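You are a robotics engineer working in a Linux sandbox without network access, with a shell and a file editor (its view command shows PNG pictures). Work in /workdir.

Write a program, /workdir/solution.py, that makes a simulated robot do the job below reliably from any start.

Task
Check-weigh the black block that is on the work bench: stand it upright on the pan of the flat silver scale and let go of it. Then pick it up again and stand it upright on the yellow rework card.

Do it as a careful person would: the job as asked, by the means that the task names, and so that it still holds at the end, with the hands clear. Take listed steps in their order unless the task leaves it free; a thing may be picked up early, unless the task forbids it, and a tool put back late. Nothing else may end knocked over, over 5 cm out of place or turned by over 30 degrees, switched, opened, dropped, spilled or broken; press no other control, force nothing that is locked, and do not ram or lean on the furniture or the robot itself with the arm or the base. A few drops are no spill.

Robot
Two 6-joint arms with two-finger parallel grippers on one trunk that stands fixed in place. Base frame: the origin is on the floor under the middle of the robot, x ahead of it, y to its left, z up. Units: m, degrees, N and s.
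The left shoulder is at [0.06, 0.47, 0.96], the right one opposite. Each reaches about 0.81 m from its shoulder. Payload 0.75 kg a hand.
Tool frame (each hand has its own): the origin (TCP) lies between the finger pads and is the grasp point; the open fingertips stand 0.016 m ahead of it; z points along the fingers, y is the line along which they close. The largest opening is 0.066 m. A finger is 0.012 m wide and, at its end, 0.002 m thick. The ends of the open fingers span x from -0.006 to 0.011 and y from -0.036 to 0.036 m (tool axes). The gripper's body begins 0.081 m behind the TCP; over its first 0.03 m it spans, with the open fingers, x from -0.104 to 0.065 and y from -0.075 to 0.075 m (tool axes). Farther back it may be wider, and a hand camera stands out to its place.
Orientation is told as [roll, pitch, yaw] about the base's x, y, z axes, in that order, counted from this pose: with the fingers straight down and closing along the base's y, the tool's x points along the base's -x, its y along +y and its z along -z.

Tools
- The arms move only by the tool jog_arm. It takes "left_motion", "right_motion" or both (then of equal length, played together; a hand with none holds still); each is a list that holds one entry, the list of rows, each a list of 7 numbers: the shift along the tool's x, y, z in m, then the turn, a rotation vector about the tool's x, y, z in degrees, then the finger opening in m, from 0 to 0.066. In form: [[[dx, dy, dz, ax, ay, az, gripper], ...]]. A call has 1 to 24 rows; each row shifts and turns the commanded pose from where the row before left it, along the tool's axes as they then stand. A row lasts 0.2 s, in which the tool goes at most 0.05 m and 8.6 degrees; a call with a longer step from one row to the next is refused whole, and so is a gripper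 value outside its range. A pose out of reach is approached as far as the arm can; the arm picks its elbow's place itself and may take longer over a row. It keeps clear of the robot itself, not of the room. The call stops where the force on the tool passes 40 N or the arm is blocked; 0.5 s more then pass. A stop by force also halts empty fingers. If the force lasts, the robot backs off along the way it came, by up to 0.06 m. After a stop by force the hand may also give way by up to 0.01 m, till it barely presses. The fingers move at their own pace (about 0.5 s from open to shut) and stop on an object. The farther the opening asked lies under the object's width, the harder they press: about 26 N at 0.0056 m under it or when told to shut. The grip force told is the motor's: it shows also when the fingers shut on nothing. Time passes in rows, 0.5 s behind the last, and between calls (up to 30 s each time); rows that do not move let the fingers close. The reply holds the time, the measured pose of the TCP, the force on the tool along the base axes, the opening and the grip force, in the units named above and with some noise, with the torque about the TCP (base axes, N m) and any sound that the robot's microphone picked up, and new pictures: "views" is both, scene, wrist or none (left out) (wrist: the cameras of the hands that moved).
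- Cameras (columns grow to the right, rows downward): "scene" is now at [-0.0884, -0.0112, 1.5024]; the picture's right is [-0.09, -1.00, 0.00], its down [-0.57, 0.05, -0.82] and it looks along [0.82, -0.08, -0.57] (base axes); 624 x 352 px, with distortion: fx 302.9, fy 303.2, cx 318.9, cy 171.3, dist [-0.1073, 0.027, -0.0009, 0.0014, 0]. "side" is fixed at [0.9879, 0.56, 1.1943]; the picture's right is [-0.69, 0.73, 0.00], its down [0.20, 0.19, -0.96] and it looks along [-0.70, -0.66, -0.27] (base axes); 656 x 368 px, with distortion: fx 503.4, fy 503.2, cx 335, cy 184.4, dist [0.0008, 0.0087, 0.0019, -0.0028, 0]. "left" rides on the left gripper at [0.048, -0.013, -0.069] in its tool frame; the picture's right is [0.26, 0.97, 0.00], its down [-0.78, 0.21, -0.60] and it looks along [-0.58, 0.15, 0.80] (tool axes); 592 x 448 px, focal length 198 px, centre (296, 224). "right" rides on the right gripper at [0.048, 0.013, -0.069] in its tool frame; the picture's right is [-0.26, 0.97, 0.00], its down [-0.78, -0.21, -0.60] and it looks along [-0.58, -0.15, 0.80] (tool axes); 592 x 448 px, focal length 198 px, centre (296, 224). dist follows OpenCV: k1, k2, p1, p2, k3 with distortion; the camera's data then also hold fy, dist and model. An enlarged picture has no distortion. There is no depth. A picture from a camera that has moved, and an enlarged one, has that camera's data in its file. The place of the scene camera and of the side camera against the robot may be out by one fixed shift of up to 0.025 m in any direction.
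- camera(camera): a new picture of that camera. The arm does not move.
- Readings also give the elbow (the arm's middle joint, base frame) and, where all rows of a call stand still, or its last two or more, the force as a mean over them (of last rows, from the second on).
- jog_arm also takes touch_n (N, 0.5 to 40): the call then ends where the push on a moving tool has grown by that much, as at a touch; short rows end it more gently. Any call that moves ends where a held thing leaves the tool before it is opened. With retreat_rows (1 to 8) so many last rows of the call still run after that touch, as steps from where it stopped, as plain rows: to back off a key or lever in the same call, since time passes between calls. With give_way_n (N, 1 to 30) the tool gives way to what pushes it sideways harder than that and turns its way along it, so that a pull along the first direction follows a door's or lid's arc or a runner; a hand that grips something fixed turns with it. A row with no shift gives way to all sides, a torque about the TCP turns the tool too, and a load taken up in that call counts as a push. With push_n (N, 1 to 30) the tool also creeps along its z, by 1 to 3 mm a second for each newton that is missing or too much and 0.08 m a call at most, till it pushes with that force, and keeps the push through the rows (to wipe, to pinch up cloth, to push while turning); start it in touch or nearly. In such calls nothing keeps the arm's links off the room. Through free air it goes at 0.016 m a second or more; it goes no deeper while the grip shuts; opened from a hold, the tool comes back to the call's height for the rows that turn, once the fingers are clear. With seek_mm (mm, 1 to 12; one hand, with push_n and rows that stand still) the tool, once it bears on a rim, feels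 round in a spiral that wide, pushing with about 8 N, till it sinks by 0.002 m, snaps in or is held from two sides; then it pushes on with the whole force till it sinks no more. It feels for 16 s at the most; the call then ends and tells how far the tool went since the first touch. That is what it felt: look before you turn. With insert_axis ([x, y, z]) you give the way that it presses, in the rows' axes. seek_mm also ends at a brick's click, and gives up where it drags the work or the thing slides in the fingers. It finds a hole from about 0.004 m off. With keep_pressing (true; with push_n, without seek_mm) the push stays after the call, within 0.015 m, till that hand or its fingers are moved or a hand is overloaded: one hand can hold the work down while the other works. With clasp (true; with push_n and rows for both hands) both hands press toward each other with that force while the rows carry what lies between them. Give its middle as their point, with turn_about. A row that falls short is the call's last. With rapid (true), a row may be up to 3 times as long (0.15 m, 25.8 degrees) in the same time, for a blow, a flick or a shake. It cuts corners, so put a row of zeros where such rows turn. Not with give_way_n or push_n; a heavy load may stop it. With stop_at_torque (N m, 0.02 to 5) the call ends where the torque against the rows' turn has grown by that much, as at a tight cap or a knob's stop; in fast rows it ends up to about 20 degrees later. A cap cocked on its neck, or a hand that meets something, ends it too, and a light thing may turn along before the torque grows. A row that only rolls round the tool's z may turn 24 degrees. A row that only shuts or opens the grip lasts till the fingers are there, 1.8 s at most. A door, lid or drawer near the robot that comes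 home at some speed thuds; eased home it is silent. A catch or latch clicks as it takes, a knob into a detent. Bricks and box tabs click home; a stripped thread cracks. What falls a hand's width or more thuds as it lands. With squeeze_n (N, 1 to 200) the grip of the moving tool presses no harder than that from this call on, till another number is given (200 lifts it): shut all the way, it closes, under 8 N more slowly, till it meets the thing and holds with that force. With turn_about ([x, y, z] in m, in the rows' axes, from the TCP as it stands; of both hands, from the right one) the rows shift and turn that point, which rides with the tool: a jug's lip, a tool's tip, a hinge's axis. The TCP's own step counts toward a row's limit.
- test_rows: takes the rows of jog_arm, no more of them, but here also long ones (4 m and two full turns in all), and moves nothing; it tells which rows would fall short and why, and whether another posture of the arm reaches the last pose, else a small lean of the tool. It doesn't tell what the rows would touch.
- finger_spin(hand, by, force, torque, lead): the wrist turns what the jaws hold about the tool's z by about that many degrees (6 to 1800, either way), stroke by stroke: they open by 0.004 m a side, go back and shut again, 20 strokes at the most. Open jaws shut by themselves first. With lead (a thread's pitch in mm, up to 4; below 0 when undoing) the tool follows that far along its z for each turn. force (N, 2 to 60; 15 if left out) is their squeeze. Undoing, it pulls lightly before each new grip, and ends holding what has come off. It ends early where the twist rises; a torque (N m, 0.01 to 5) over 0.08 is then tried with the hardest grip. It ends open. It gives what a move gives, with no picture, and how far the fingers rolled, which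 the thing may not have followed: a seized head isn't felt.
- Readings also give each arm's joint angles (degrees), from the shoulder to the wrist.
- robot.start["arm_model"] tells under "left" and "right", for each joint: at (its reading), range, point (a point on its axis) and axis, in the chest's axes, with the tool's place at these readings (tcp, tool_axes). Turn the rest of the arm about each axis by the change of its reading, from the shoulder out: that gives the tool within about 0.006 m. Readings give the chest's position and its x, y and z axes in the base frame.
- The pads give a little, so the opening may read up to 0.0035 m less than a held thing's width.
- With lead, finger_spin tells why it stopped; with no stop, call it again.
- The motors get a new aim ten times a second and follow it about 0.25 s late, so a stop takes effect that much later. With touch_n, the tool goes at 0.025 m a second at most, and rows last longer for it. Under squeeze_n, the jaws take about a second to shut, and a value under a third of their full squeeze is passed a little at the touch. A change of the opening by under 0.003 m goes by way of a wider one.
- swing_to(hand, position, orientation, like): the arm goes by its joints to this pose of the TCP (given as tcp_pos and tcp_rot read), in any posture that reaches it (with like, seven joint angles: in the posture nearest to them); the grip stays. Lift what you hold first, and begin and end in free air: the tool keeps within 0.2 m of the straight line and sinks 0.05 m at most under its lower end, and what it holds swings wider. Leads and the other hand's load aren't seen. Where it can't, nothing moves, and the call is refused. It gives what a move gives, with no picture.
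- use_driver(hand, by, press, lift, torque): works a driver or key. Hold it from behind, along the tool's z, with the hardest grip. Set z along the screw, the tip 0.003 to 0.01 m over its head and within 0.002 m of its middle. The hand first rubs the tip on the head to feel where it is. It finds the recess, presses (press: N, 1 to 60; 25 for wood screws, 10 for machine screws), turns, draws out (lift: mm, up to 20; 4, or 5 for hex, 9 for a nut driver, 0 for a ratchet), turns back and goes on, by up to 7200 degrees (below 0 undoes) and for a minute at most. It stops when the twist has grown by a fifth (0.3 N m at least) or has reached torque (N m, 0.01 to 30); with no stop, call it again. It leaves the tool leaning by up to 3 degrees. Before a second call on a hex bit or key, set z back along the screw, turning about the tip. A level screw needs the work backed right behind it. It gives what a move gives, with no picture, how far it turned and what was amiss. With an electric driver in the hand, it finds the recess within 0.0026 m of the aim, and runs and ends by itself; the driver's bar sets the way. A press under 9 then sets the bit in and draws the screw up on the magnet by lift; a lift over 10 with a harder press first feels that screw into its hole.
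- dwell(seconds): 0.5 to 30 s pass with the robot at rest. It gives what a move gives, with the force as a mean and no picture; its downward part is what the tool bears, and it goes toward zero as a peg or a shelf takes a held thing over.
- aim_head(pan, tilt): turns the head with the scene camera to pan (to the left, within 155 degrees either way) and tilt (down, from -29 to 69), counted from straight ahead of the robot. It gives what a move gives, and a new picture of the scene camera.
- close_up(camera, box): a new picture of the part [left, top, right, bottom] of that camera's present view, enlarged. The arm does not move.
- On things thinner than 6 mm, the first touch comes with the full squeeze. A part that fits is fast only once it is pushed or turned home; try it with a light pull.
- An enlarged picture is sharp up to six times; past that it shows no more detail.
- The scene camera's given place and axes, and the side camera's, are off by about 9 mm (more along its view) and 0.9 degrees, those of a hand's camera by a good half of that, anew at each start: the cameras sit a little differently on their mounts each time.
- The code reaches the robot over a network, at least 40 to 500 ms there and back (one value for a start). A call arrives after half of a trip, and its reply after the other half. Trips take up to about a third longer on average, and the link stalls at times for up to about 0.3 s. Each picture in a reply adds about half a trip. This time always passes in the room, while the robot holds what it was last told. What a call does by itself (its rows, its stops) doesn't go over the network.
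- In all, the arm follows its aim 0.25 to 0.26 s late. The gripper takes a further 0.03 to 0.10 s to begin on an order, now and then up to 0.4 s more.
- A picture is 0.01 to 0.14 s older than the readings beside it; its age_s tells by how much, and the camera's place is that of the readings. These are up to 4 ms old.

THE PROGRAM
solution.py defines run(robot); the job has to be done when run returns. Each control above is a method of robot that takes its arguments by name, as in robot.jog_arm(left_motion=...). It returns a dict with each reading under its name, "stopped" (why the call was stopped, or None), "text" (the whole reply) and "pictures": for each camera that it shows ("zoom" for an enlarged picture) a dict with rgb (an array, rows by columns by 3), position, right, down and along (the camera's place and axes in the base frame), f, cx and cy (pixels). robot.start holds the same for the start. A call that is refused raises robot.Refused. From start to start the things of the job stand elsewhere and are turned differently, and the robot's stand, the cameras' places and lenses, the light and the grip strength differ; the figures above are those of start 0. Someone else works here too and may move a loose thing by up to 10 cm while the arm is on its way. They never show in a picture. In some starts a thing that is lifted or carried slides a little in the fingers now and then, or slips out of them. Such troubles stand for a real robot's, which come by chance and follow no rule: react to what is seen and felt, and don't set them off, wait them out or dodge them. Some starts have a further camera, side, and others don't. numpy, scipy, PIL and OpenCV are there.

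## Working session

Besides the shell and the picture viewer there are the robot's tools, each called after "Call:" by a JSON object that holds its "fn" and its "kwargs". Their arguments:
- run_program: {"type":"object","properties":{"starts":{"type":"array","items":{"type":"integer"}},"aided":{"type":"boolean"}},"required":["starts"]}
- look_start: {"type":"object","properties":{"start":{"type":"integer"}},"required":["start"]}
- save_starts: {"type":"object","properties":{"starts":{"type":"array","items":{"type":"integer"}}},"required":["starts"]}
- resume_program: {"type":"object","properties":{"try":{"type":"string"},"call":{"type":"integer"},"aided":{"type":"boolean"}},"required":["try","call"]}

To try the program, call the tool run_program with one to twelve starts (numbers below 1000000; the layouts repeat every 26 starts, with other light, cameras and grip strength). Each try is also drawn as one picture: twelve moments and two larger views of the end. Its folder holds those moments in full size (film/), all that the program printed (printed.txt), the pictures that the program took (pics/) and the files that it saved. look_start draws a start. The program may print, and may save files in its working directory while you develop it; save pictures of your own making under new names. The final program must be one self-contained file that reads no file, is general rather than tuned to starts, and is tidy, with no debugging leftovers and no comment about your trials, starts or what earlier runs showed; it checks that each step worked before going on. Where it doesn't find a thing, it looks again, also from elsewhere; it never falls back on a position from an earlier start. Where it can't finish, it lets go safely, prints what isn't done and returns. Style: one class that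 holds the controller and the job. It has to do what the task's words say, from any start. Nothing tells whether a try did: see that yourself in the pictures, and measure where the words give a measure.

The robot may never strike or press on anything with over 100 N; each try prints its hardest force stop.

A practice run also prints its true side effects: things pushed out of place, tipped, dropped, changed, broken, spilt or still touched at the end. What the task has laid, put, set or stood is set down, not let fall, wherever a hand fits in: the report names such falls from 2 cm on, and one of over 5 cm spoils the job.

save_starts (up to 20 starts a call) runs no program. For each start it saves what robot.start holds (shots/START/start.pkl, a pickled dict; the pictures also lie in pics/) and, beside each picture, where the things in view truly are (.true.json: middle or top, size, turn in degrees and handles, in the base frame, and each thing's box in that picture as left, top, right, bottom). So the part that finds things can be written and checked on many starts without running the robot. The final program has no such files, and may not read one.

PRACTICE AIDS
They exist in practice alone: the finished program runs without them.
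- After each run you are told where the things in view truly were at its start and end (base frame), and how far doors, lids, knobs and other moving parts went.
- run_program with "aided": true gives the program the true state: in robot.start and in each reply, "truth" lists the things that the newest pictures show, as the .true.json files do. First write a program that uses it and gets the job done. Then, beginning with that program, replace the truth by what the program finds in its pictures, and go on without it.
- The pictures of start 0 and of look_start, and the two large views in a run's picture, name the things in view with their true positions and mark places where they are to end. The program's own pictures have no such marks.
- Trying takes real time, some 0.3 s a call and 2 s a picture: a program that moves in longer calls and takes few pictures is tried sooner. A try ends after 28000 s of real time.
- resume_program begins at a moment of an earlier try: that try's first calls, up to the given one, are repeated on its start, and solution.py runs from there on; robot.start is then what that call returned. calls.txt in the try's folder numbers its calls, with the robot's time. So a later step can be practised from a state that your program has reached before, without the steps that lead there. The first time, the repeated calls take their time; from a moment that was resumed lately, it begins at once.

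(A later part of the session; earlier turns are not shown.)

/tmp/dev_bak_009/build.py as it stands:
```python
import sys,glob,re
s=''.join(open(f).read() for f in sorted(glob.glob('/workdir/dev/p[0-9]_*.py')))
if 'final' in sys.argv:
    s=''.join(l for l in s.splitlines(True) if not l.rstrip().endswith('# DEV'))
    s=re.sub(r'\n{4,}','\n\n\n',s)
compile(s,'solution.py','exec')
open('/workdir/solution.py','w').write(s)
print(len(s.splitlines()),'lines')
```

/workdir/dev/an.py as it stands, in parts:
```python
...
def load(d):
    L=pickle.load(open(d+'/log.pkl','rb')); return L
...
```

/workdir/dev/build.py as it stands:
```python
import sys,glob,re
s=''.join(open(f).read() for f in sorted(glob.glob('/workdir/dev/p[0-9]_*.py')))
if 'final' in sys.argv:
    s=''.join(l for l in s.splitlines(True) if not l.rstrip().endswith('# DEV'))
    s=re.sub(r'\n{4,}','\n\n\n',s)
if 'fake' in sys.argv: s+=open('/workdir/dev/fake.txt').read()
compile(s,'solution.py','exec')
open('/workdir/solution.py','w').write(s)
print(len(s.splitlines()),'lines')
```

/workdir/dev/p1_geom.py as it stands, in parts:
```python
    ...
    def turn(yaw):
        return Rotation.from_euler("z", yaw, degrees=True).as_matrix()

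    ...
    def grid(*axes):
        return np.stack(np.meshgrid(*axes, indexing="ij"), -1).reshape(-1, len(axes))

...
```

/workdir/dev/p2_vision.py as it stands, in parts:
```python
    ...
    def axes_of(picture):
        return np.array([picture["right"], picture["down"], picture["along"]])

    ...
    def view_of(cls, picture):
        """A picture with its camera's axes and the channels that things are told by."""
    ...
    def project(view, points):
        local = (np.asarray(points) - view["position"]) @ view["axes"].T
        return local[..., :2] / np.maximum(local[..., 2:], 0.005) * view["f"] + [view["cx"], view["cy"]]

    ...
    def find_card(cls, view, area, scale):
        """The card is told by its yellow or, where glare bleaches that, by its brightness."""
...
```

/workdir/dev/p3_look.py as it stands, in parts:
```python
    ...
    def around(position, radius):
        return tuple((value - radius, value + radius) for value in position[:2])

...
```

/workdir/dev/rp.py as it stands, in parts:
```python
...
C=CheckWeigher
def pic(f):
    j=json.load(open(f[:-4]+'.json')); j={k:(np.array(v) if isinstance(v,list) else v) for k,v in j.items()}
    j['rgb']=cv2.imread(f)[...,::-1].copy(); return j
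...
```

```bash
cd /workdir && cat dev/pan_sheet.py; python3 dev/pan_sheet.py /tmp/p19a.png runs/019_start4002 runs/019_start4029 runs/019_start4083 runs/019_start4110 runs/019_start4137 runs/019_start4164; python3 dev/pan_sheet.py /tmp/p19b.png runs/019_start4191 runs/019_start4218 runs/019_start4245 runs/019_start4272 runs/019_start4299; ls runs/019_start4056/pics runs/020_start4056/pics; cat dev/rp3.py; cat dev/rp.py
```

```text
# per run: the close-up of the scale after each park, and the last close-up of the card
import sys,cv2,glob,numpy as np,os
out=sys.argv[1]; rows=[]; W,H=200,150
for d in sys.argv[2:]:
    calls=[l.split() for l in open(d+'/calls.txt') if l[:1].isdigit()]
    names=[c[3] for c in calls]
    zooms=sorted(glob.glob(d+'/pics/*zoom*.png'))
    cu=[i for i,n in enumerate(names) if n=='close_up']
    assert len(cu)==len(zooms),(d,len(cu),len(zooms))
    pick=[z for i,z in zip(cu,zooms) if names[i-1]=='swing_to']+[zooms[-1]]
    ims=[]
    for z in pick:
        im=cv2.resize(cv2.imread(z),(W,H),interpolation=cv2.INTER_AREA)
        cv2.putText(im,d.split('start')[1]+' '+os.path.basename(z)[:3],(3,H-5),0,0.45,(0,0,255),1); ims.append(im)
    rows.append(ims)
n=max(map(len,rows))
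cv2.imwrite(out,np.vstack([np.hstack(r+[np.zeros((H,W,3),np.uint8)]*(n-len(r))) for r in rows]))
runs/019_start4056/pics:
000_left.json
000_left.png
000_right.json
000_right.png
000_scene.json
000_scene.png
000_side.json
000_side.png
006_scene.json
006_scene.png
007_zoom.json
007_zoom.png
008_zoom.json
008_zoom.png
009_zoom.json
009_zoom.png
010_zoom.json
010_zoom.png
011_zoom.json
011_zoom.png
013_zoom.json
013_zoom.png
014_zoom.json
014_zoom.png
015_zoom.json
015_zoom.png
016_zoom.json
016_zoom.png
017_zoom.json
017_zoom.png
018_zoom.json
018_zoom.png
019_zoom.json
019_zoom.png
021_scene.json
021_scene.png
022_zoom.json
022_zoom.png
023_zoom.json
023_zoom.png
024_zoom.json
024_zoom.png
025_zoom.json
025_zoom.png
026_zoom.json
026_zoom.png
027_zoom.json
027_zoom.png
028_zoom.json
028_zoom.png
029_scene.json
029_scene.png
030_scene.json
030_scene.png
031_zoom.json
031_zoom.png
032_zoom.json
032_zoom.png
033_zoom.json
033_zoom.png
034_zoom.json
034_zoom.png
035_zoom.json
035_zoom.png
036_zoom.json
036_zoom.png
037_zoom.json
037_zoom.png
038_zoom.json
038_zoom.png
040_zoom.json
040_zoom.png
041_zoom.json
041_zoom.png
042_scene.json
042_scene.png

runs/020_start4056/pics:
006_scene.json
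006_scene.png
007_scene.json
007_scene.png
008_zoom.json
008_zoom.png
009_zoom.json
009_zoom.png
010_zoom.json
010_zoom.png
011_zoom.json
011_zoom.png
012_zoom.json
012_zoom.png
013_zoom.json
013_zoom.png
014_zoom.json
014_zoom.png
015_scene.json
015_scene.png
016_zoom.json
016_zoom.png
017_zoom.json
017_zoom.png
018_zoom.json
018_zoom.png
019_zoom.json
019_zoom.png
020_zoom.json
020_zoom.png
021_zoom.json
021_zoom.png
022_zoom.json
022_zoom.png
023_scene.json
023_scene.png
024_zoom.json
024_zoom.png
025_zoom.json
025_zoom.png
026_zoom.json
026_zoom.png
027_zoom.json
027_zoom.png
028_zoom.json
028_zoom.png
029_zoom.json
029_zoom.png
030_zoom.json
030_zoom.png
import sys,glob,numpy as np
sys.path.insert(0,'/workdir'); sys.path.insert(0,'/workdir/dev')
from rp import *
P='runs/019_start4056/pics/'
sc=C.find_scale(C.view_of(pic(P+'008_zoom.png')),C.around([.49,.28],.16)); print('scale',sc[0])
ims=[]
for f in sorted(glob.glob(P+'*zoom.png')):
    v=C.view_of(pic(f)); px=C.project(v,np.array([.542,.061,.85]))
    if not (20<px[0]<600 and 20<px[1]<330): continue
    out=[]
    for area in (C.around([.542,.061],.16),WORK_AREA):
        p=C.find_card(v,area,sc); out.append((None if p is None else p[0][:2].round(3).tolist(),np.round(C.dbg,3).tolist()))
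    g=v['rgb'].reshape(-1,3)
    print(f[-12:],round(v['f']),'pale %.0f mean %.0f p99 %.0f'%(v['pale'],g.mean(),np.percentile(g.mean(1),99)),out)
    if f[-12:-9] in('010','015','024','034'):
        ims.append(np.hstack([v['rgb'][...,::-1],cv2.cvtColor(np.uint8(np.clip(v['yellow']*800,0,255)),cv2.COLOR_GRAY2BGR)]))
cv2.imwrite('dev/s1.png',np.vstack(ims))
im=cv2.imread(P+'010_zoom.png')[...,::-1]
for p in ((110,270),(110,380),(110,240),(60,320),(110,400),(145,270)): print(p,im[p[0]-2:p[0]+3,p[1]-2:p[1]+3].mean((0,1)).round())
im=cv2.imread(P+'015_zoom.png')[...,::-1]
for p in ((195,320),(205,408),(195,290),(160,350),(200,430)): print(p,im[p[0]-2:p[0]+3,p[1]-2:p[1]+3].mean((0,1)).round())
import sys,json,cv2,numpy as np
sys.path.insert(0,'/workdir')
from solution import *
C=CheckWeigher
def pic(f):
    j=json.load(open(f[:-4]+'.json')); j={k:(np.array(v) if isinstance(v,list) else v) for k,v in j.items()}
    j['rgb']=cv2.imread(f)[...,::-1].copy(); return j
if __name__=='__main__':
    for n in (84,100):
        v=C.view_of(pic(f'runs/015_start2245/pics/{n:03d}_zoom.png'))
        p=C.find_block(v,C.around([0.548,0.355],0.16))
        print(n,p[0].round(3),C.yaw_of(p[1][:,0]),p[1][2,2],C.dbg)
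```

View /tmp/p19a.png

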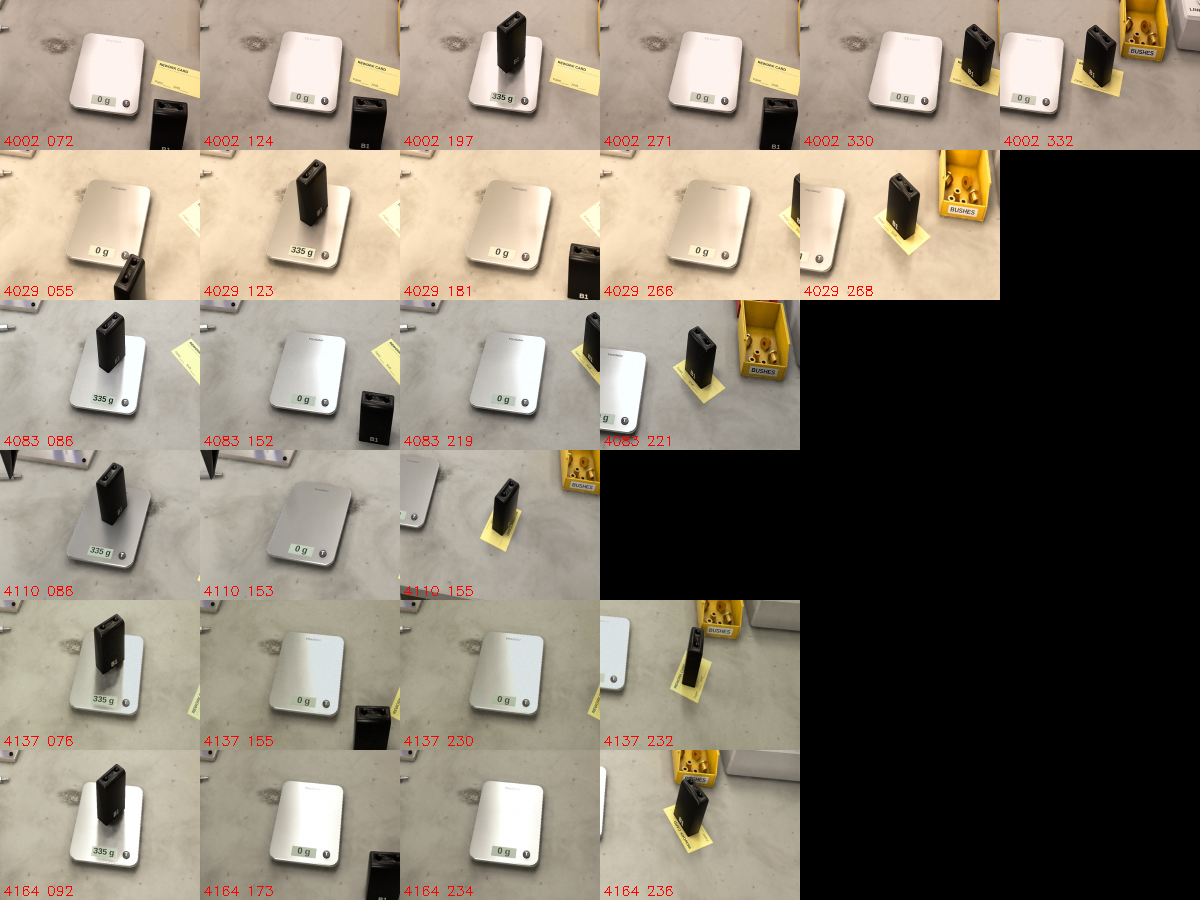

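View /tmp/p19b.png

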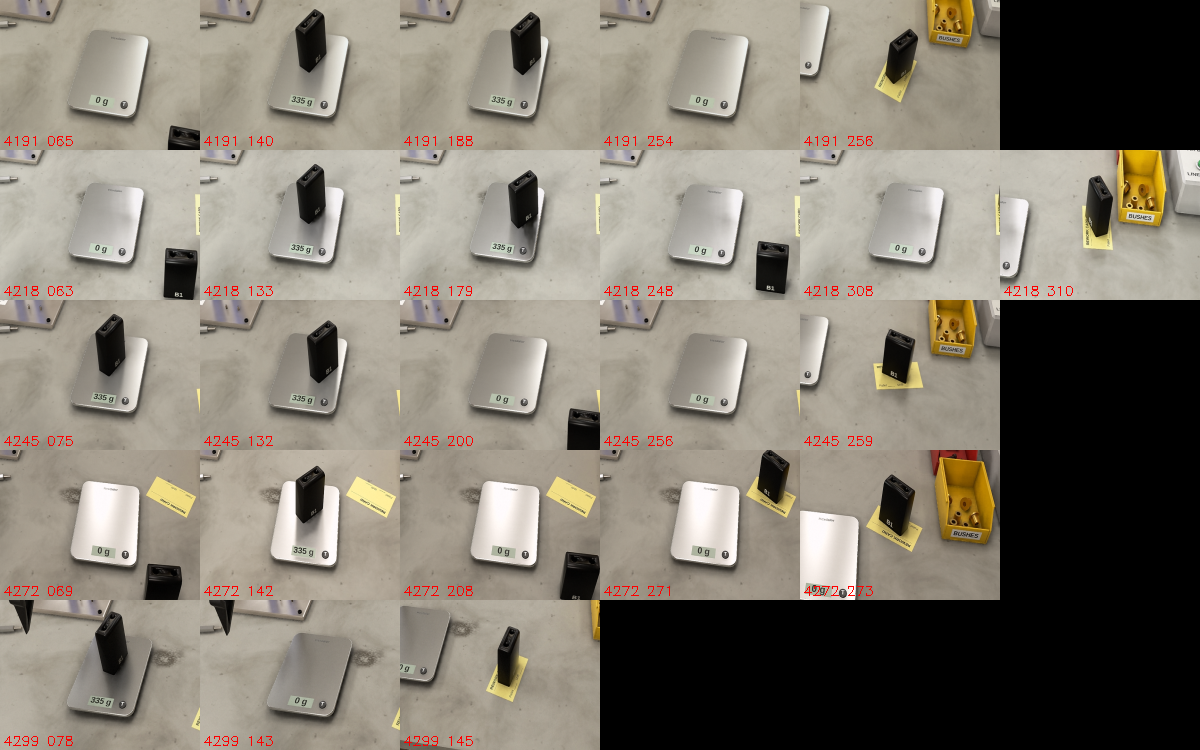

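```bash
cd /workdir && cat dev/sheet.py; cat runs/020_start4056/calls.txt | head -40; python3 dev/sheet.py /tmp/s.png 4 runs/020_start4056/pics/0{08,09,10,11,12,13,14,16,17,18,19,20}_zoom.png; cat dev/p3_look.py | sed -n 1,75p
```

```text
import sys,cv2,numpy as np,glob
# usage: sheet.py out cols files...
out,cols=sys.argv[1],int(sys.argv[2]); ims=[]
for f in sys.argv[3:]:
    im=cv2.imread(f); c=np.zeros((448,624,3),np.uint8); s=min(1,624/im.shape[1],448/im.shape[0])
    if s<1: im=cv2.resize(im,None,fx=s,fy=s,interpolation=cv2.INTER_AREA)
    c[:im.shape[0],:im.shape[1]]=im[:448,:624]; cv2.putText(c,'/'.join(f.split('/')[-3::2]),(5,440),0,0.6,(0,255,0),2); ims.append(c)
while len(ims)%cols: ims.append(np.zeros_like(ims[0]))
cv2.imwrite(out,np.vstack([np.hstack(ims[i:i+cols]) for i in range(0,len(ims),cols)]))
1 2.3 s jog_arm
2 3.3 s swing_to
3 7.3 s jog_arm
4 8.3 s swing_to
5 9.8 s aim_head
6 11.2 s aim_head
7 11.7 s close_up
8 12.2 s close_up
9 12.6 s close_up
10 13.1 s close_up
11 13.6 s close_up
12 14.1 s close_up
13 14.6 s close_up
14 16.3 s aim_head
15 16.7 s close_up
16 17.2 s close_up
17 17.7 s close_up
18 18.2 s close_up
19 18.7 s close_up
20 19.2 s close_up
21 19.6 s close_up
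22 21.5 s aim_head
23 21.9 s close_up
24 22.4 s close_up
25 22.9 s close_up
26 23.3 s close_up
27 23.8 s close_up
28 24.3 s close_up
29 24.8 s close_up
    # ------------------------------------------------------------ looking

    def face(self, pan=8, tilt=47):
        self.head = self.call("aim_head", pan=pan, tilt=tilt)["pictures"]["scene"]

    def look_at(self, area):
        """An enlarged head picture of this part of the bench and what stands on it, or None if it is out of view."""
        head = self.head
        local = (self.grid(*area, [BENCH_Z, BENCH_Z + BLOCK[2] / 2]) - head["position"]) @ self.axes_of(head).T
        lens = np.array([[head["f"], 0, head["cx"]], [0, head.get("fy", head["f"]), head["cy"]], [0, 0, 1]])
        pixels = cv2.projectPoints(local, np.zeros(3), np.zeros(3), lens,
                                   np.array(head.get("dist", np.zeros(5)), float))[0][:, 0]
        low, high = np.clip([pixels.min(axis=0), pixels.max(axis=0)], 0, head["rgb"].shape[1::-1])
        if (high - low).min() < 20:
            return None
        box = [int(value) for value in (*low, *high)]
        return self.view_of(self.call("close_up", camera="scene", box=box)["pictures"]["zoom"])

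    @staticmethod
    def around(position, radius):
        return tuple((value - radius, value + radius) for value in position[:2])

    def find(self, thing, view, area):
        if thing == "card":
            return self.find_card(view, area, self.seen["scale"])
        return self.find_scale(view, area) if thing == "scale" else self.find_block(view, area)

    def search(self, thing, area):
        view = self.look_at(area)
        return view and self.find(thing, view, area)

    def locate(self, thing):
        """Look for a thing where it last was, else all over the bench, and measure it from close up."""
        (near, far), (right, left) = WORK_AREA
        tiles = [(xs, (y - 0.24, y + 0.24)) for xs in ((near + 0.14, far + 0.04), (near - 0.04, far - 0.2))
                 for y in np.linspace(right + 0.2, left - 0.2, 3)]
        pose = self.seen.pop(thing, None)
        if pose:
            pose = self.search(thing, self.around(pose[0], 0.16))
        for pan in (None, 25, -10):
            if pose:
                break
            if pan is not None:
                self.face(pan)
            for area in [WORK_AREA] + tiles:
                glimpse = self.search(thing, area)
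                pose = glimpse and self.search(thing, self.around(glimpse[0], 0.16))
                if pose:
                    break
            if pan is not None:
                self.face()
                pose = pose and self.search(thing, self.around(pose[0], 0.16))
        if not pose:
            raise RuntimeError(f"the {thing} isn't in sight")
        if thing == "block" and self.is_standing(pose):
            pose = self.levelled(self.head, pose, BENCH_Z)
            on_scale = self.levelled(self.head, pose, BENCH_Z + SCALE_HEIGHT)
            if self.lies_within(on_scale[0], self.seen["scale"], SCALE):
                pose = on_scale
        self.seen[thing] = pose
        self.note("locate", thing=thing, pose=pose, dbg=self.dbg)  # DEV
        return pose

    @staticmethod
    def is_standing(block):
        return block[1][2, 2] > 0.9

    def goal(self, name):
        """The pose of the pan or of the card, and the patch there in which the block's middle may stand."""
        if name == "card":
            return self.seen["card"], CARD_ROOM
        position, rotation = self.seen["scale"]
        return (position + PAN_OFFSET * rotation[:, 0], rotation), PAN_ROOM

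    def bare_spots(self):
```

View /tmp/s.png

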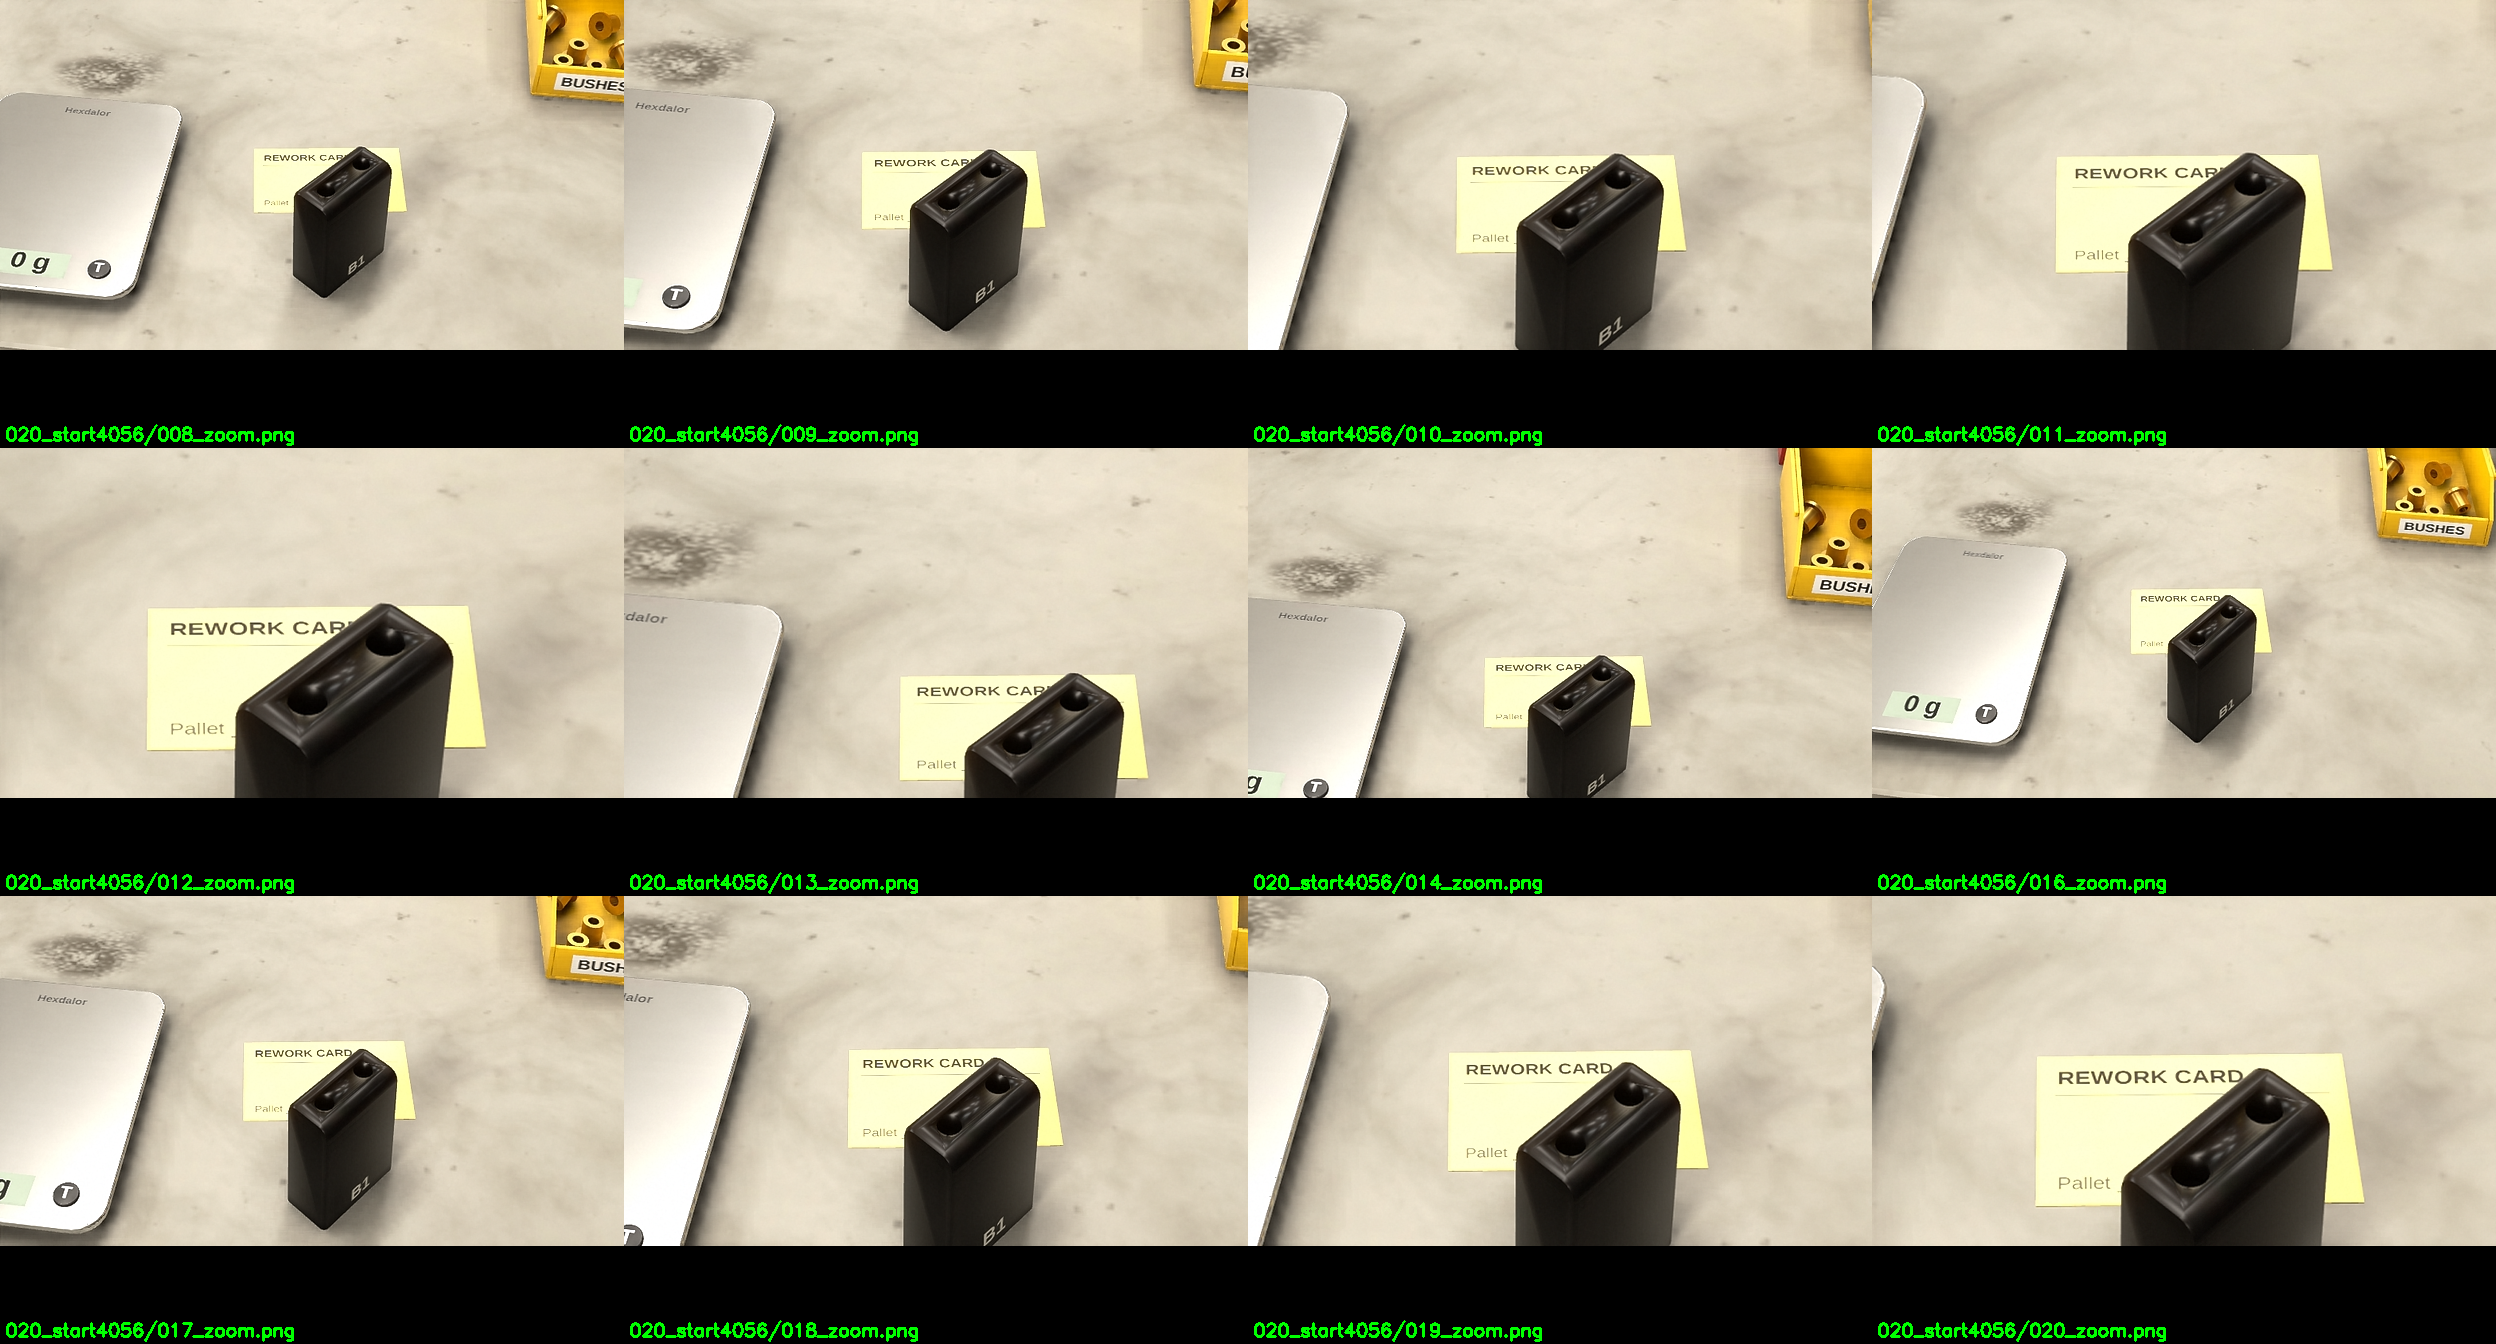

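```bash
cd /workdir && python3 dev/build.py && sed -n '/def find_card/,/def find_scale/p' dev/p2_vision.py; ls shots | wc -l; ls shots/0 shots/0/pics; python3 - <<'E'
import json,glob
for s in range(26):
    f=glob.glob(f'/workdir/shots/{s}/pics/*scene*.true.json')
    if not f: continue
    t=json.load(open(f[0]))
    t=t if isinstance(t,list) else t.get('things',t)
    if s==0: print(json.dumps(t)[:1500])
E
```

```text
1006 lines
    def find_card(cls, view, area, scale):
        """The card is told by its yellow or, where glare bleaches that, by its brightness."""
        cell, view = 0.003, cls.without_dark(view)
        top, points = cls.top_view(view, -cls.channel_image(view, "yellow"), BENCH_Z, area, cell)
        yellow = np.nan_to_num(top) * ~cls.lies_within(points, cls.levelled(view, scale, BENCH_Z), SCALE + 0.01)
        visible = np.float32(np.isfinite(top))

        def score_map(yaw):
            face = cls.stencil(yaw, cell, (0, 0), CARD)
            border = cls.stencil(yaw, cell, (0, 0), CARD + 0.03) - face
            inside = cls.mean_under(yellow, face) / (cls.mean_under(visible, face) + 0.1)
            return inside - 1.5 * cls.mean_under(yellow, border)

        score, pose = cls.best_match(points, range(0, 180, 5), score_map)
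        pose, share = cls.fit(view, "yellow", [cls.rounded_rectangle(CARD, 0.0)], pose,
                              [0.03, 0.03, 0.02, 0.5, 0.5, 10])
        cls.dbg = (score, share, pose[0][2] - BENCH_Z)  # DEV
        return cls.levelled(view, pose, BENCH_Z) if score > 0.01 and share > 0.6 else None

    @classmethod
    def find_scale(cls, view, area):
40
shots/0:
pics
start.pkl

shots/0/pics:
000_left.json
000_left.png
000_left.true.json
000_right.json
000_right.png
000_right.true.json
000_scene.json
000_scene.png
000_scene.true.json
000_side.json
000_side.png
000_side.true.json
[{"name": "black block", "centre": [0.452, 0.044, 0.898], "size": [0.072, 0.036, 0.096], "yaw": 142.0, "tilt": 0, "foot_top_z": [0.85, 0.946], "box": [274, 225, 303, 272]}, {"name": "parts scale pan", "top": [0.509, 0.28, 0.868], "size": [0.146, 0.14], "yaw": -90.0}, {"name": "rework card", "centre": [0.542, 0.061, 0.85], "size": [0.127, 0.076, 0.0], "yaw": -82.0, "tilt": 0, "foot_top_z": [0.85, 0.85], "box": [261, 223, 309, 250]}, {"name": "parts scale tare button", "centre": [0.405, 0.225, 0.869], "handles": [[0.405, 0.225, 0.871]], "moves": "slides", "axis": [0.0, 0.0, -1.0], "now": -0.0, "shut_open": [0.0, 0.002], "box": [215, 271, 222, 278]}, {"name": "parts scale", "centre": [0.491, 0.28, 0.859], "size": [0.17, 0.22, 0.018], "yaw": -90.0, "tilt": 0, "foot_top_z": [0.85, 0.868], "box": [162, 220, 241, 289]}, {"name": "oil cup", "centre": [0.66, -0.57, 0.885], "size": [0.068, 0.066, 0.07], "yaw": -90.0, "tilt": 0, "foot_top_z": [0.85, 0.92], "box": [461, 173, 486, 200]}, {"name": "air valve lever", "centre": [0.64, -0.759, 0.849], "handles": [[0.64, -0.759, 0.87]], "moves": "turns", "axis": [0.0, -1.0, 0.0], "pivot": [0.64, -0.759, 0.79], "now": 0.0, "shut_open": [0.0, 90.0], "box": [515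, 182, 529, 209]}, {"name": "emergency stop button", "centre": [0.775, -0.612, 0.965], "handles": [[0.775, -0.612, 0.971]], "moves": "slides", "axis": [0.0, 0.0, -1.0], "now": 0.0, "shut_open": [0.0, 0.007], "box": [468, 144, 480, 156]}, {"name": "reset button", "centre": [0.775, -0.515, 0
```

```bash
cd /workdir && python3 dev/sheet.py /tmp/s.png 4 runs/019_start4056/pics/0{10,11,13,14,15,16,17,18,19,22,23,24}_zoom.png && python3 -c "
import cv2; im=cv2.imread('/tmp/s.png'); cv2.imwrite('/tmp/s.png',cv2.resize(im,None,fx=.6,fy=.6,interpolation=cv2.INTER_AREA))"
```

```text
(no output)
```

View /tmp/s.png

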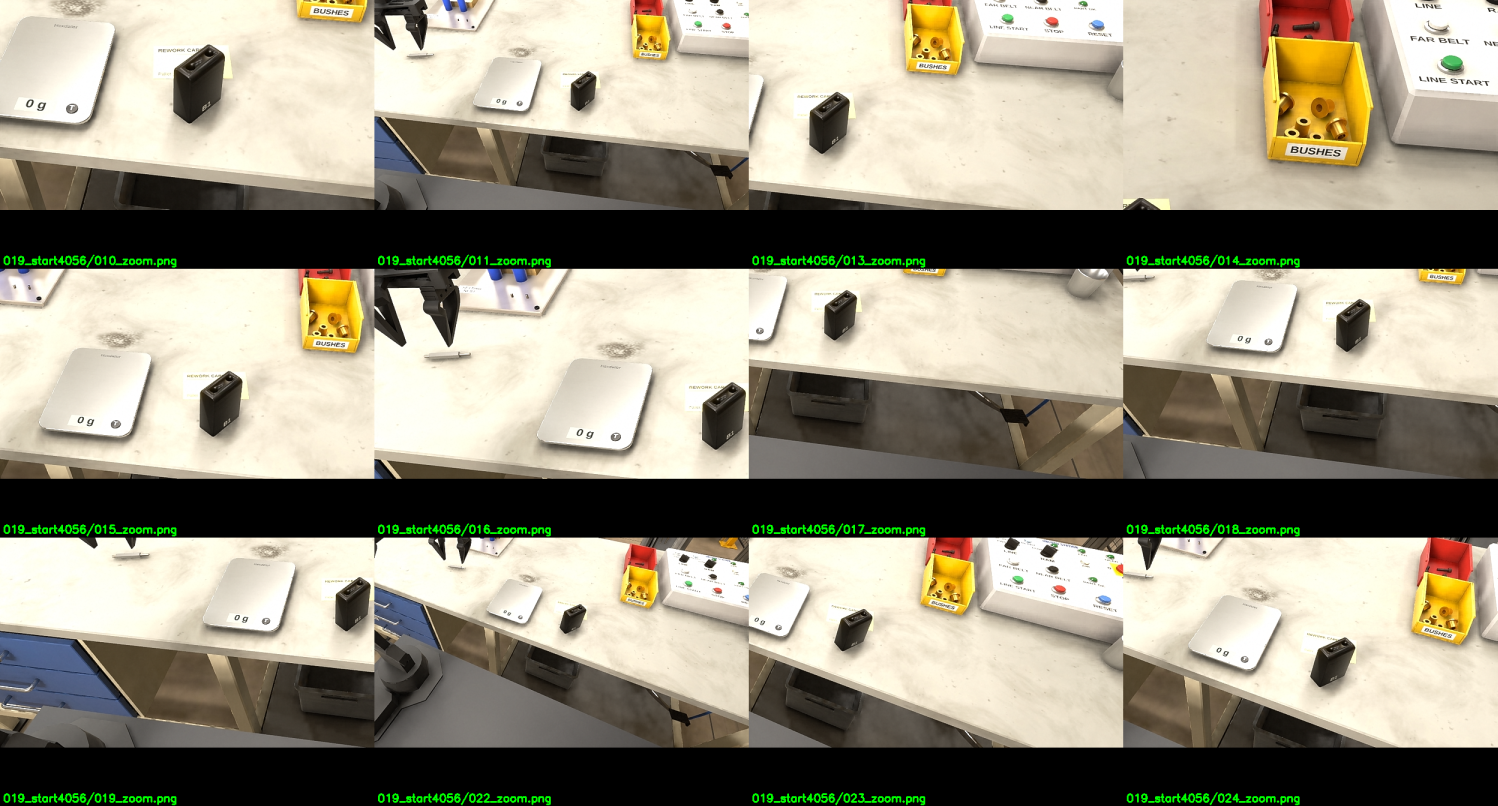

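```bash
cd /workdir && python3 - <<'E'
import json,glob
for s in range(26):
    t=json.load(open(f'/workdir/shots/{s}/pics/000_scene.true.json'))
    d={x['name']:x for x in t}
    g=lambda n:(d[n]['centre'][:2] if n in d else None)
    print(s,g('rework card'),g('black block'),g('parts scale'),[ (n,d[n].get('centre',d[n].get('top'))) for n in d if 'bench' in n or 'bush' in n][:2])
E
cat > dev/fp.py <<'E'
# false card finds: search close-ups in an area that leaves the true card out
import sys,glob,numpy as np,json
sys.path.insert(0,'/workdir'); sys.path.insert(0,'/workdir/dev')
from rp import *
from multiprocessing import Pool
def job(a):
    f,lay=a
    t={x['name']:x for x in json.load(open(f'/workdir/shots/{lay}/pics/000_scene.true.json'))}
    if 'rework card' not in t or 'parts scale' not in t: return []
    card=np.array(t['rework card']['centre']); sc=t['parts scale']
    scale=(np.array([*sc['centre'][:2],.868]),C.turn(sc['yaw']+90))
    v=C.view_of(pic(f)); out=[]
    for c in C.grid(np.linspace(.29,.76,5),np.linspace(-.23,.41,6)):
        if np.abs(c-card[:2]).max()<.2: continue
        px=C.project(v,np.array([*c,.85]))
        if not(40<px[0]<580 and 30<px[1]<320): continue
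        p=C.find_card(v,C.around(c,.14),scale)
        out.append((f,round(v['f']),c.round(2).tolist(),None if p is None else p[0][:2].round(3).tolist(),np.round(C.dbg,3).tolist(),round(v['pale'])))
    return out
jobs=[]
for d in sorted(glob.glob('runs/01[579]_start*')):
    lay=int(d.split('start')[1])%26
    z=sorted(glob.glob(d+'/pics/*zoom.png'))
    jobs+=[(f,lay) for f in (z if '4056' in d else z[:6:2]+z[-1:])]
with Pool(8) as p: res=sum(p.map(job,jobs),[])
print(len(jobs),len(res),sum(r[3] is not None for r in res))
for r in res:
    if r[3] is not None: print(r)
E
nproc; time OMP_NUM_THREADS=1 python3 dev/fp.py | cut -c1-170 | head -70
```

```text
2Traceback (most recent call last):
  File "<stdin>", line 4, in <module>
TypeError: string indices must be integers, not 'str'
multiprocessing.pool.RemoteTraceback: 
"""
Traceback (most recent call last):
  File "/workdir/dev/fp.py", line 8, in job
    t={x['name']:x for x in json.load(open(f'/workdir/shots/{lay}/pics/000_scene.true.json'))}
       ~^^^^^^^^
TypeError: string indices must be integers, not 'str'
"""

The above exception was the direct cause of the following exception:

Traceback (most recent call last):
  File "/workdir/dev/fp.py", line 25, in <module>
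    with Pool(8) as p: res=sum(p.map(job,jobs),[])
                               ~~~~~^^^^^^^^^^
TypeError: string indices must be integers, not 'str'

real	0m1.399s
user	0m0.747s
sys	0m0.184s
```

```bash
cd /workdir && sed -i "s/000_scene.true.json'))}/000_scene.true.json'))['things']}/; s/Pool(8)/Pool(2)/" dev/fp.py && python3 - <<'E'
import json,glob
for s in range(26):
    t=json.load(open(f'/workdir/shots/{s}/pics/000_scene.true.json'))['things']
    d={x['name']:x for x in t}
    g=lambda n:(d[n]['centre'][:2] if n in d else None)
    print(s,g('rework card'),g('black block'),g('parts scale'))
E
time OMP_NUM_THREADS=1 python3 dev/fp.py | cut -c1-170 | head -70
```

```text
0 [0.542, 0.061] [0.452, 0.044] [0.491, 0.28]
1 [0.604, -0.053] [0.358, 0.067] [0.53, 0.174]
2 [0.483, 0.013] [0.323, 0.152] [0.53, 0.31]
3 [0.498, -0.135] [0.435, -0.009] [0.53, 0.128]
4 [0.5, -0.188] [0.356, 0.087] [0.53, 0.127]
5 [0.464, -0.069] [0.31, 0.006] [0.519, 0.23]
6 [0.601, -0.057] [0.327, -0.021] [0.53, 0.217]
7 [0.543, -0.068] [0.436, 0.174] [0.577, 0.23]
8 [0.591, -0.095] [0.312, -0.071] [0.48, 0.082]
9 [0.483, 0.076] [0.337, 0.057] [0.53, 0.355]
10 [0.446, -0.134] [0.342, 0.009] [0.53, 0.152]
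11 [0.58, -0.19] [0.414, -0.198] [0.531, 0.08]
12 [0.493, -0.099] [0.326, 0.119] [0.53, 0.218]
13 [0.645, -0.091] [0.459, -0.083] [0.568, 0.13]
14 [0.501, -0.138] [0.348, -0.054] [0.53, 0.187]
15 [0.562, -0.043] [0.255, 0.137] [0.44, 0.18]
16 [0.49, -0.096] [0.318, -0.112] [0.53, 0.082]
17 [0.624, 0.102] [0.349, 0.059] [0.48, 0.358]
18 [0.499, 0.117] [0.307, 0.169] [0.48, 0.305]
19 [0.567, -0.126] [0.354, -0.054] [0.48, 0.19]
20 [0.553, -0.107] [0.358, 0.0] [0.53, 0.101]
21 [0.48, -0.085] [0.334, -0.176] [0.53, 0.126]
22 [0.577, -0.082] [0.361, -0.078] [0.48, 0.219]
23 [0.588, 0.03] [0.434, -0.044] [0.53, 0.264]
24 [0.602, -0.053] [0.43, -0.156] [0.58, 0.126]
25 [0.575, -0.022] [0.34, 0.128] [0.53, 0.212]
169 2305 129
('runs/015_start2029/pics/007_zoom.png', 480, [0.29, 0.15], [0.216, 0.274], [0.039, 0.833, 0.001], 188)
('runs/015_start2029/pics/007_zoom.png', 480, [0.29, 0.41], [0.237, 0.499], [0.02, 0.895, 0.001], 188)
('runs/015_start2029/pics/009_zoom.png', 480, [0.29, 0.15], [0.215, 0.279], [0.04, 0.833, 0.001], 188)
('runs/015_start2029/pics/009_zoom.png', 480, [0.29, 0.41], [0.237, 0.503], [0.02, 0.905, 0.001], 188)
('runs/015_start2029/pics/012_zoom.png', 480, [0.29, 0.41], [0.238, 0.495], [0.02, 0.9, -0.0], 188)
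('runs/015_start2056/pics/007_zoom.png', 480, [0.29, 0.41], [0.245, 0.484], [0.017, 0.636, -0.0], 180)
('runs/015_start2056/pics/011_zoom.png', 480, [0.29, 0.41], [0.245, 0.487], [0.017, 0.636, 0.001], 180)
('runs/015_start2083/pics/007_zoom.png', 480, [0.29, 0.41], [0.245, 0.271], [0.027, 0.857, -0.0], 191)
('runs/015_start2083/pics/009_zoom.png', 480, [0.29, 0.41], [0.244, 0.288], [0.027, 0.778, 0.0], 191)
('runs/015_start2083/pics/012_zoom.png', 480, [0.29, 0.41], [0.245, 0.273], [0.027, 0.905, 0.0], 191)
('runs/015_start2110/pics/012_zoom.png', 481, [0.29, 0.41], [0.254, 0.492], [0.016, 0.619, 0.001], 178)
('runs/015_start2137/pics/007_zoom.png', 480, [0.29, 0.15], [0.204, 0.231], [0.011, 0.652, 0.001], 167)
('runs/015_start2137/pics/007_zoom.png', 480, [0.29, 0.28], [0.204, 0.198], [0.011, 0.609, 0.001], 167)
('runs/015_start2137/pics/009_zoom.png', 480, [0.29, 0.15], [0.204, 0.239], [0.011, 0.609, 0.002], 167)
('runs/015_start2137/pics/012_zoom.png', 480, [0.29, 0.15], [0.204, 0.23], [0.011, 0.739, 0.001], 167)
('runs/015_start2164/pics/007_zoom.png', 481, [0.29, 0.03], [0.259, 0.105], [0.022, 0.739, -0.001], 187)
('runs/015_start2164/pics/007_zoom.png', 481, [0.29, 0.15], [0.26, 0.147], [0.029, 0.818, -0.0], 187)
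('runs/015_start2164/pics/007_zoom.png', 481, [0.29, 0.28], [0.235, 0.166], [0.029, 0.786, -0.001], 187)
('runs/015_start2164/pics/007_zoom.png', 481, [0.29, 0.41], [0.269, 0.501], [0.023, 0.938, -0.0], 187)
('runs/015_start2164/pics/007_zoom.png', 481, [0.41, 0.15], [0.26, 0.146], [0.022, 0.818, -0.002], 187)
('runs/015_start2164/pics/007_zoom.png', 481, [0.41, 0.28], [0.26, 0.146], [0.022, 0.818, -0.002], 187)
('runs/015_start2164/pics/007_zoom.png', 481, [0.41, 0.41], [0.269, 0.512], [0.023, 0.938, 0.001], 187)
('runs/015_start2164/pics/009_zoom.png', 481, [0.29, 0.03], [0.259, 0.103], [0.022, 0.87, -0.0], 187)
('runs/015_start2164/pics/009_zoom.png', 481, [0.29, 0.15], [0.26, 0.147], [0.03, 0.864, -0.0], 187)
('runs/015_start2164/pics/009_zoom.png', 481, [0.29, 0.28], [0.26, 0.146], [0.03, 0.818, -0.001], 187)
('runs/015_start2164/pics/009_zoom.png', 481, [0.29, 0.41], [0.269, 0.506], [0.024, 1.0, 0.002], 187)
('runs/015_start2164/pics/009_zoom.png', 481, [0.41, 0.15], [0.26, 0.146], [0.022, 0.818, -0.002], 187)
('runs/015_start2164/pics/009_zoom.png', 481, [0.41, 0.28], [0.26, 0.146], [0.023, 0.818, -0.002], 187)
('runs/015_start2164/pics/009_zoom.png', 481, [0.41, 0.41], [0.269, 0.51], [0.024, 0.882, 0.0], 187)
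('runs/015_start2164/pics/012_zoom.png', 481, [0.29, 0.03], [0.259, 0.101], [0.022, 0.75, -0.0], 187)
('runs/015_start2164/pics/012_zoom.png', 481, [0.29, 0.15], [0.26, 0.145], [0.029, 0.727, -0.0], 187)
('runs/015_start2164/pics/012_zoom.png', 481, [0.29, 0.28], [0.235, 0.165], [0.029, 0.643, -0.001], 187)
('runs/015_start2164/pics/012_zoom.png', 481, [0.29, 0.41], [0.268, 0.499], [0.023, 0.933, -0.001], 187)
('runs/015_start2164/pics/012_zoom.png', 481, [0.41, 0.15], [0.26, 0.145], [0.022, 0.81, -0.002], 187)
('runs/015_start2164/pics/012_zoom.png', 481, [0.41, 0.28], [0.26, 0.142], [0.022, 0.739, -0.002], 187)
('runs/015_start2164/pics/012_zoom.png', 481, [0.41, 0.41], [0.269, 0.507], [0.023, 0.941, -0.0], 187)
('runs/015_start2191/pics/007_zoom.png', 480, [0.29, 0.15], [0.2, 0.272], [0.032, 0.8, 0.001], 181)
('runs/015_start2245/pics/007_zoom.png', 480, [0.76, -0.23], [0.684, -0.21], [0.049, 0.65, 0.014], 155)
('runs/015_start2245/pics/009_zoom.png', 480, [0.76, -0.23], [0.685, -0.21], [0.049, 0.722, 0.014], 155)
('runs/015_start2245/pics/012_zoom.png', 480, [0.52, -0.23], [0.684, -0.21], [0.033, 0.7, 0.005], 155)
('runs/015_start2272/pics/009_zoom.png', 480, [0.76, -0.1], [0.635, -0.218], [0.037, 0.625, 0.007], 172)
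('runs/015_start2299/pics/007_zoom.png', 480, [0.64, 0.41], [0.778, 0.527], [0.039, 0.619, -0.002], 186)
('runs/015_start2299/pics/009_zoom.png', 480, [0.64, 0.41], [0.778, 0.527], [0.04, 0.619, -0.002], 186)
('runs/017_start3002/pics/007_zoom.png', 454, [0.29, 0.41], [0.227, 0.412], [0.018, 0.727, -0.001], 212)
('runs/017_start3002/pics/009_zoom.png', 454, [0.29, 0.41], [0.227, 0.427], [0.019, 0.727, 0.001], 212)
('runs/017_start3002/pics/011_zoom.png', 454, [0.29, 0.41], [0.227, 0.428], [0.019, 0.696, 0.001], 213)
('runs/017_start3029/pics/007_zoom.png', 453, [0.29, 0.03], [0.228, 0.134], [0.02, 0.75, -0.001], 171)
('runs/017_start3056/pics/009_zoom.png', 454, [0.76, -0.1], [0.664, -0.214], [0.042, 0.609, 0.01], 188)
('runs/017_start3056/pics/011_zoom.png', 454, [0.76, -0.1], [0.664, -0.214], [0.043, 0.609, 0.011], 188)
('runs/017_start3083/pics/007_zoom.png', 453, [0.29, 0.41], [0.216, 0.534], [0.012, 0.947, -0.0], 192)
('runs/017_start3083/pics/009_zoom.png', 453, [0.29, 0.41], [0.217, 0.53], [0.012, 0.947, -0.001], 192)
('runs/017_start3083/pics/012_zoom.png', 453, [0.29, 0.41], [0.216, 0.533], [0.012, 1.0, -0.001], 192)
('runs/017_start3110/pics/007_zoom.png', 454, [0.29, 0.41], [0.251, 0.485], [0.019, 0.7, -0.0], 180)
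('runs/017_start3110/pics/009_zoom.png', 454, [0.29, 0.41], [0.251, 0.488], [0.019, 0.7, 0.0], 180)
('runs/017_start3137/pics/007_zoom.png', 453, [0.29, 0.03], [0.181, 0.087], [0.01, 0.609, -0.0], 153)
('runs/017_start3137/pics/007_zoom.png', 453, [0.29, 0.28], [0.184, 0.28], [0.012, 0.864, 0.0], 153)
('runs/017_start3137/pics/009_zoom.png', 453, [0.29, 0.03], [0.18, 0.062], [0.011, 0.714, -0.0], 153)
('runs/017_start3137/pics/009_zoom.png', 453, [0.29, 0.28], [0.184, 0.28], [0.011, 0.762, 0.0], 153)
('runs/017_start3137/pics/011_zoom.png', 453, [0.29, 0.28], [0.184, 0.282], [0.011, 0.864, 0.0], 153)
('runs/017_start3137/pics/011_zoom.png', 453, [0.64, -0.1], [0.585, -0.233], [0.022, 0.611, 0.001], 153)
('runs/017_start3164/pics/007_zoom.png', 453, [0.29, 0.15], [0.2, 0.263], [0.011, 0.706, -0.001], 167)
('runs/017_start3164/pics/007_zoom.png', 453, [0.29, 0.28], [0.2, 0.262], [0.011, 0.833, -0.0], 167)
('runs/017_start3164/pics/007_zoom.png', 453, [0.52, -0.1], [0.645, -0.246], [0.029, 0.655, 0.006], 167)
('runs/017_start3164/pics/009_zoom.png', 453, [0.29, 0.15], [0.2, 0.266], [0.011, 0.737, -0.001], 166)
('runs/017_start3164/pics/009_zoom.png', 453, [0.29, 0.28], [0.2, 0.262], [0.012, 0.882, -0.0], 166)
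('runs/017_start3164/pics/009_zoom.png', 453, [0.52, -0.1], [0.645, -0.246], [0.031, 0.69, 0.007], 166)
('runs/017_start3164/pics/011_zoom.png', 453, [0.29, 0.15], [0.2, 0.263], [0.012, 0.842, -0.001], 166)
('runs/017_start3164/pics/011_zoom.png', 453, [0.29, 0.28], [0.2, 0.262], [0.011, 0.889, -0.0], 166)
('runs/017_start3164/pics/011_zoom.png', 453, [0.76, 0.41], [0.877, 0.524], [0.126, 0.625, 0.001], 166)
real	5m43.940s
user	10m5.749s
sys	0m0.731s
```

```bash
cd /workdir && cat > dev/fp2.py <<'E'
# candidates for the card, true and false, kept for judging
import sys,glob,numpy as np,json,pickle
sys.path.insert(0,'/workdir'); sys.path.insert(0,'/workdir/dev')
from rp import *
from multiprocessing import Pool
cv2.setNumThreads(1)
def job(a):
    f,lay,false=a
    t={x['name']:x for x in json.load(open(f'/workdir/shots/{lay}/pics/000_scene.true.json'))['things']}
    card=np.array(t['rework card']['centre']); sc=t['parts scale']
    scale=(np.array([*sc['centre'][:2],.868]),C.turn(sc['yaw']+90))
    P=pic(f); out=[]
    px=C.project(dict(P,axes=C.axes_of(P)),card)
    central=170<px[0]<450 and 90<px[1]<270
    if not(false or central): return []
    v=C.view_of(P)
    cs=[card[:2]] if central else []
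    if false:
        for c in C.grid(np.linspace(.29,.76,5),np.linspace(-.23,.41,6)):
            px=C.project(v,np.array([*c,.85]))
            if np.abs(c-card[:2]).max()>.2 and 40<px[0]<580 and 30<px[1]<320 and (c[0]<.45 or c[0]>.6): cs.append(c)
    for c in cs:
        p=C.find_card(v,C.around(c,.14),scale)
        out.append(dict(f=f,c=c,pose=p,dbg=C.dbg,card=card,aimed=c is cs[0] and central,foc=v['f']))
    return out
jobs=[]
for d in sorted(glob.glob('runs/01[579]_start*'))+['runs/020_start4056']:
    lay=int(d.split('start')[1])%26
    z=sorted(glob.glob(d+'/pics/*zoom.png'))
    fs=set(z if '019_start4056' in d else z[:1]+z[1:6:2]+z[-2:])
    jobs+=[(f,lay,f in fs) for f in z]
with Pool(2) as p: res=sum(p.map(job,jobs,chunksize=8),[])
pickle.dump(res,open('dev/fp2.pkl','wb'))
print(len(jobs),len(res))
E
time OMP_NUM_THREADS=1 python3 dev/fp2.py
```

```text
1022 1584
real	3m31.967s
user	6m48.636s
sys	0m3.239s
```

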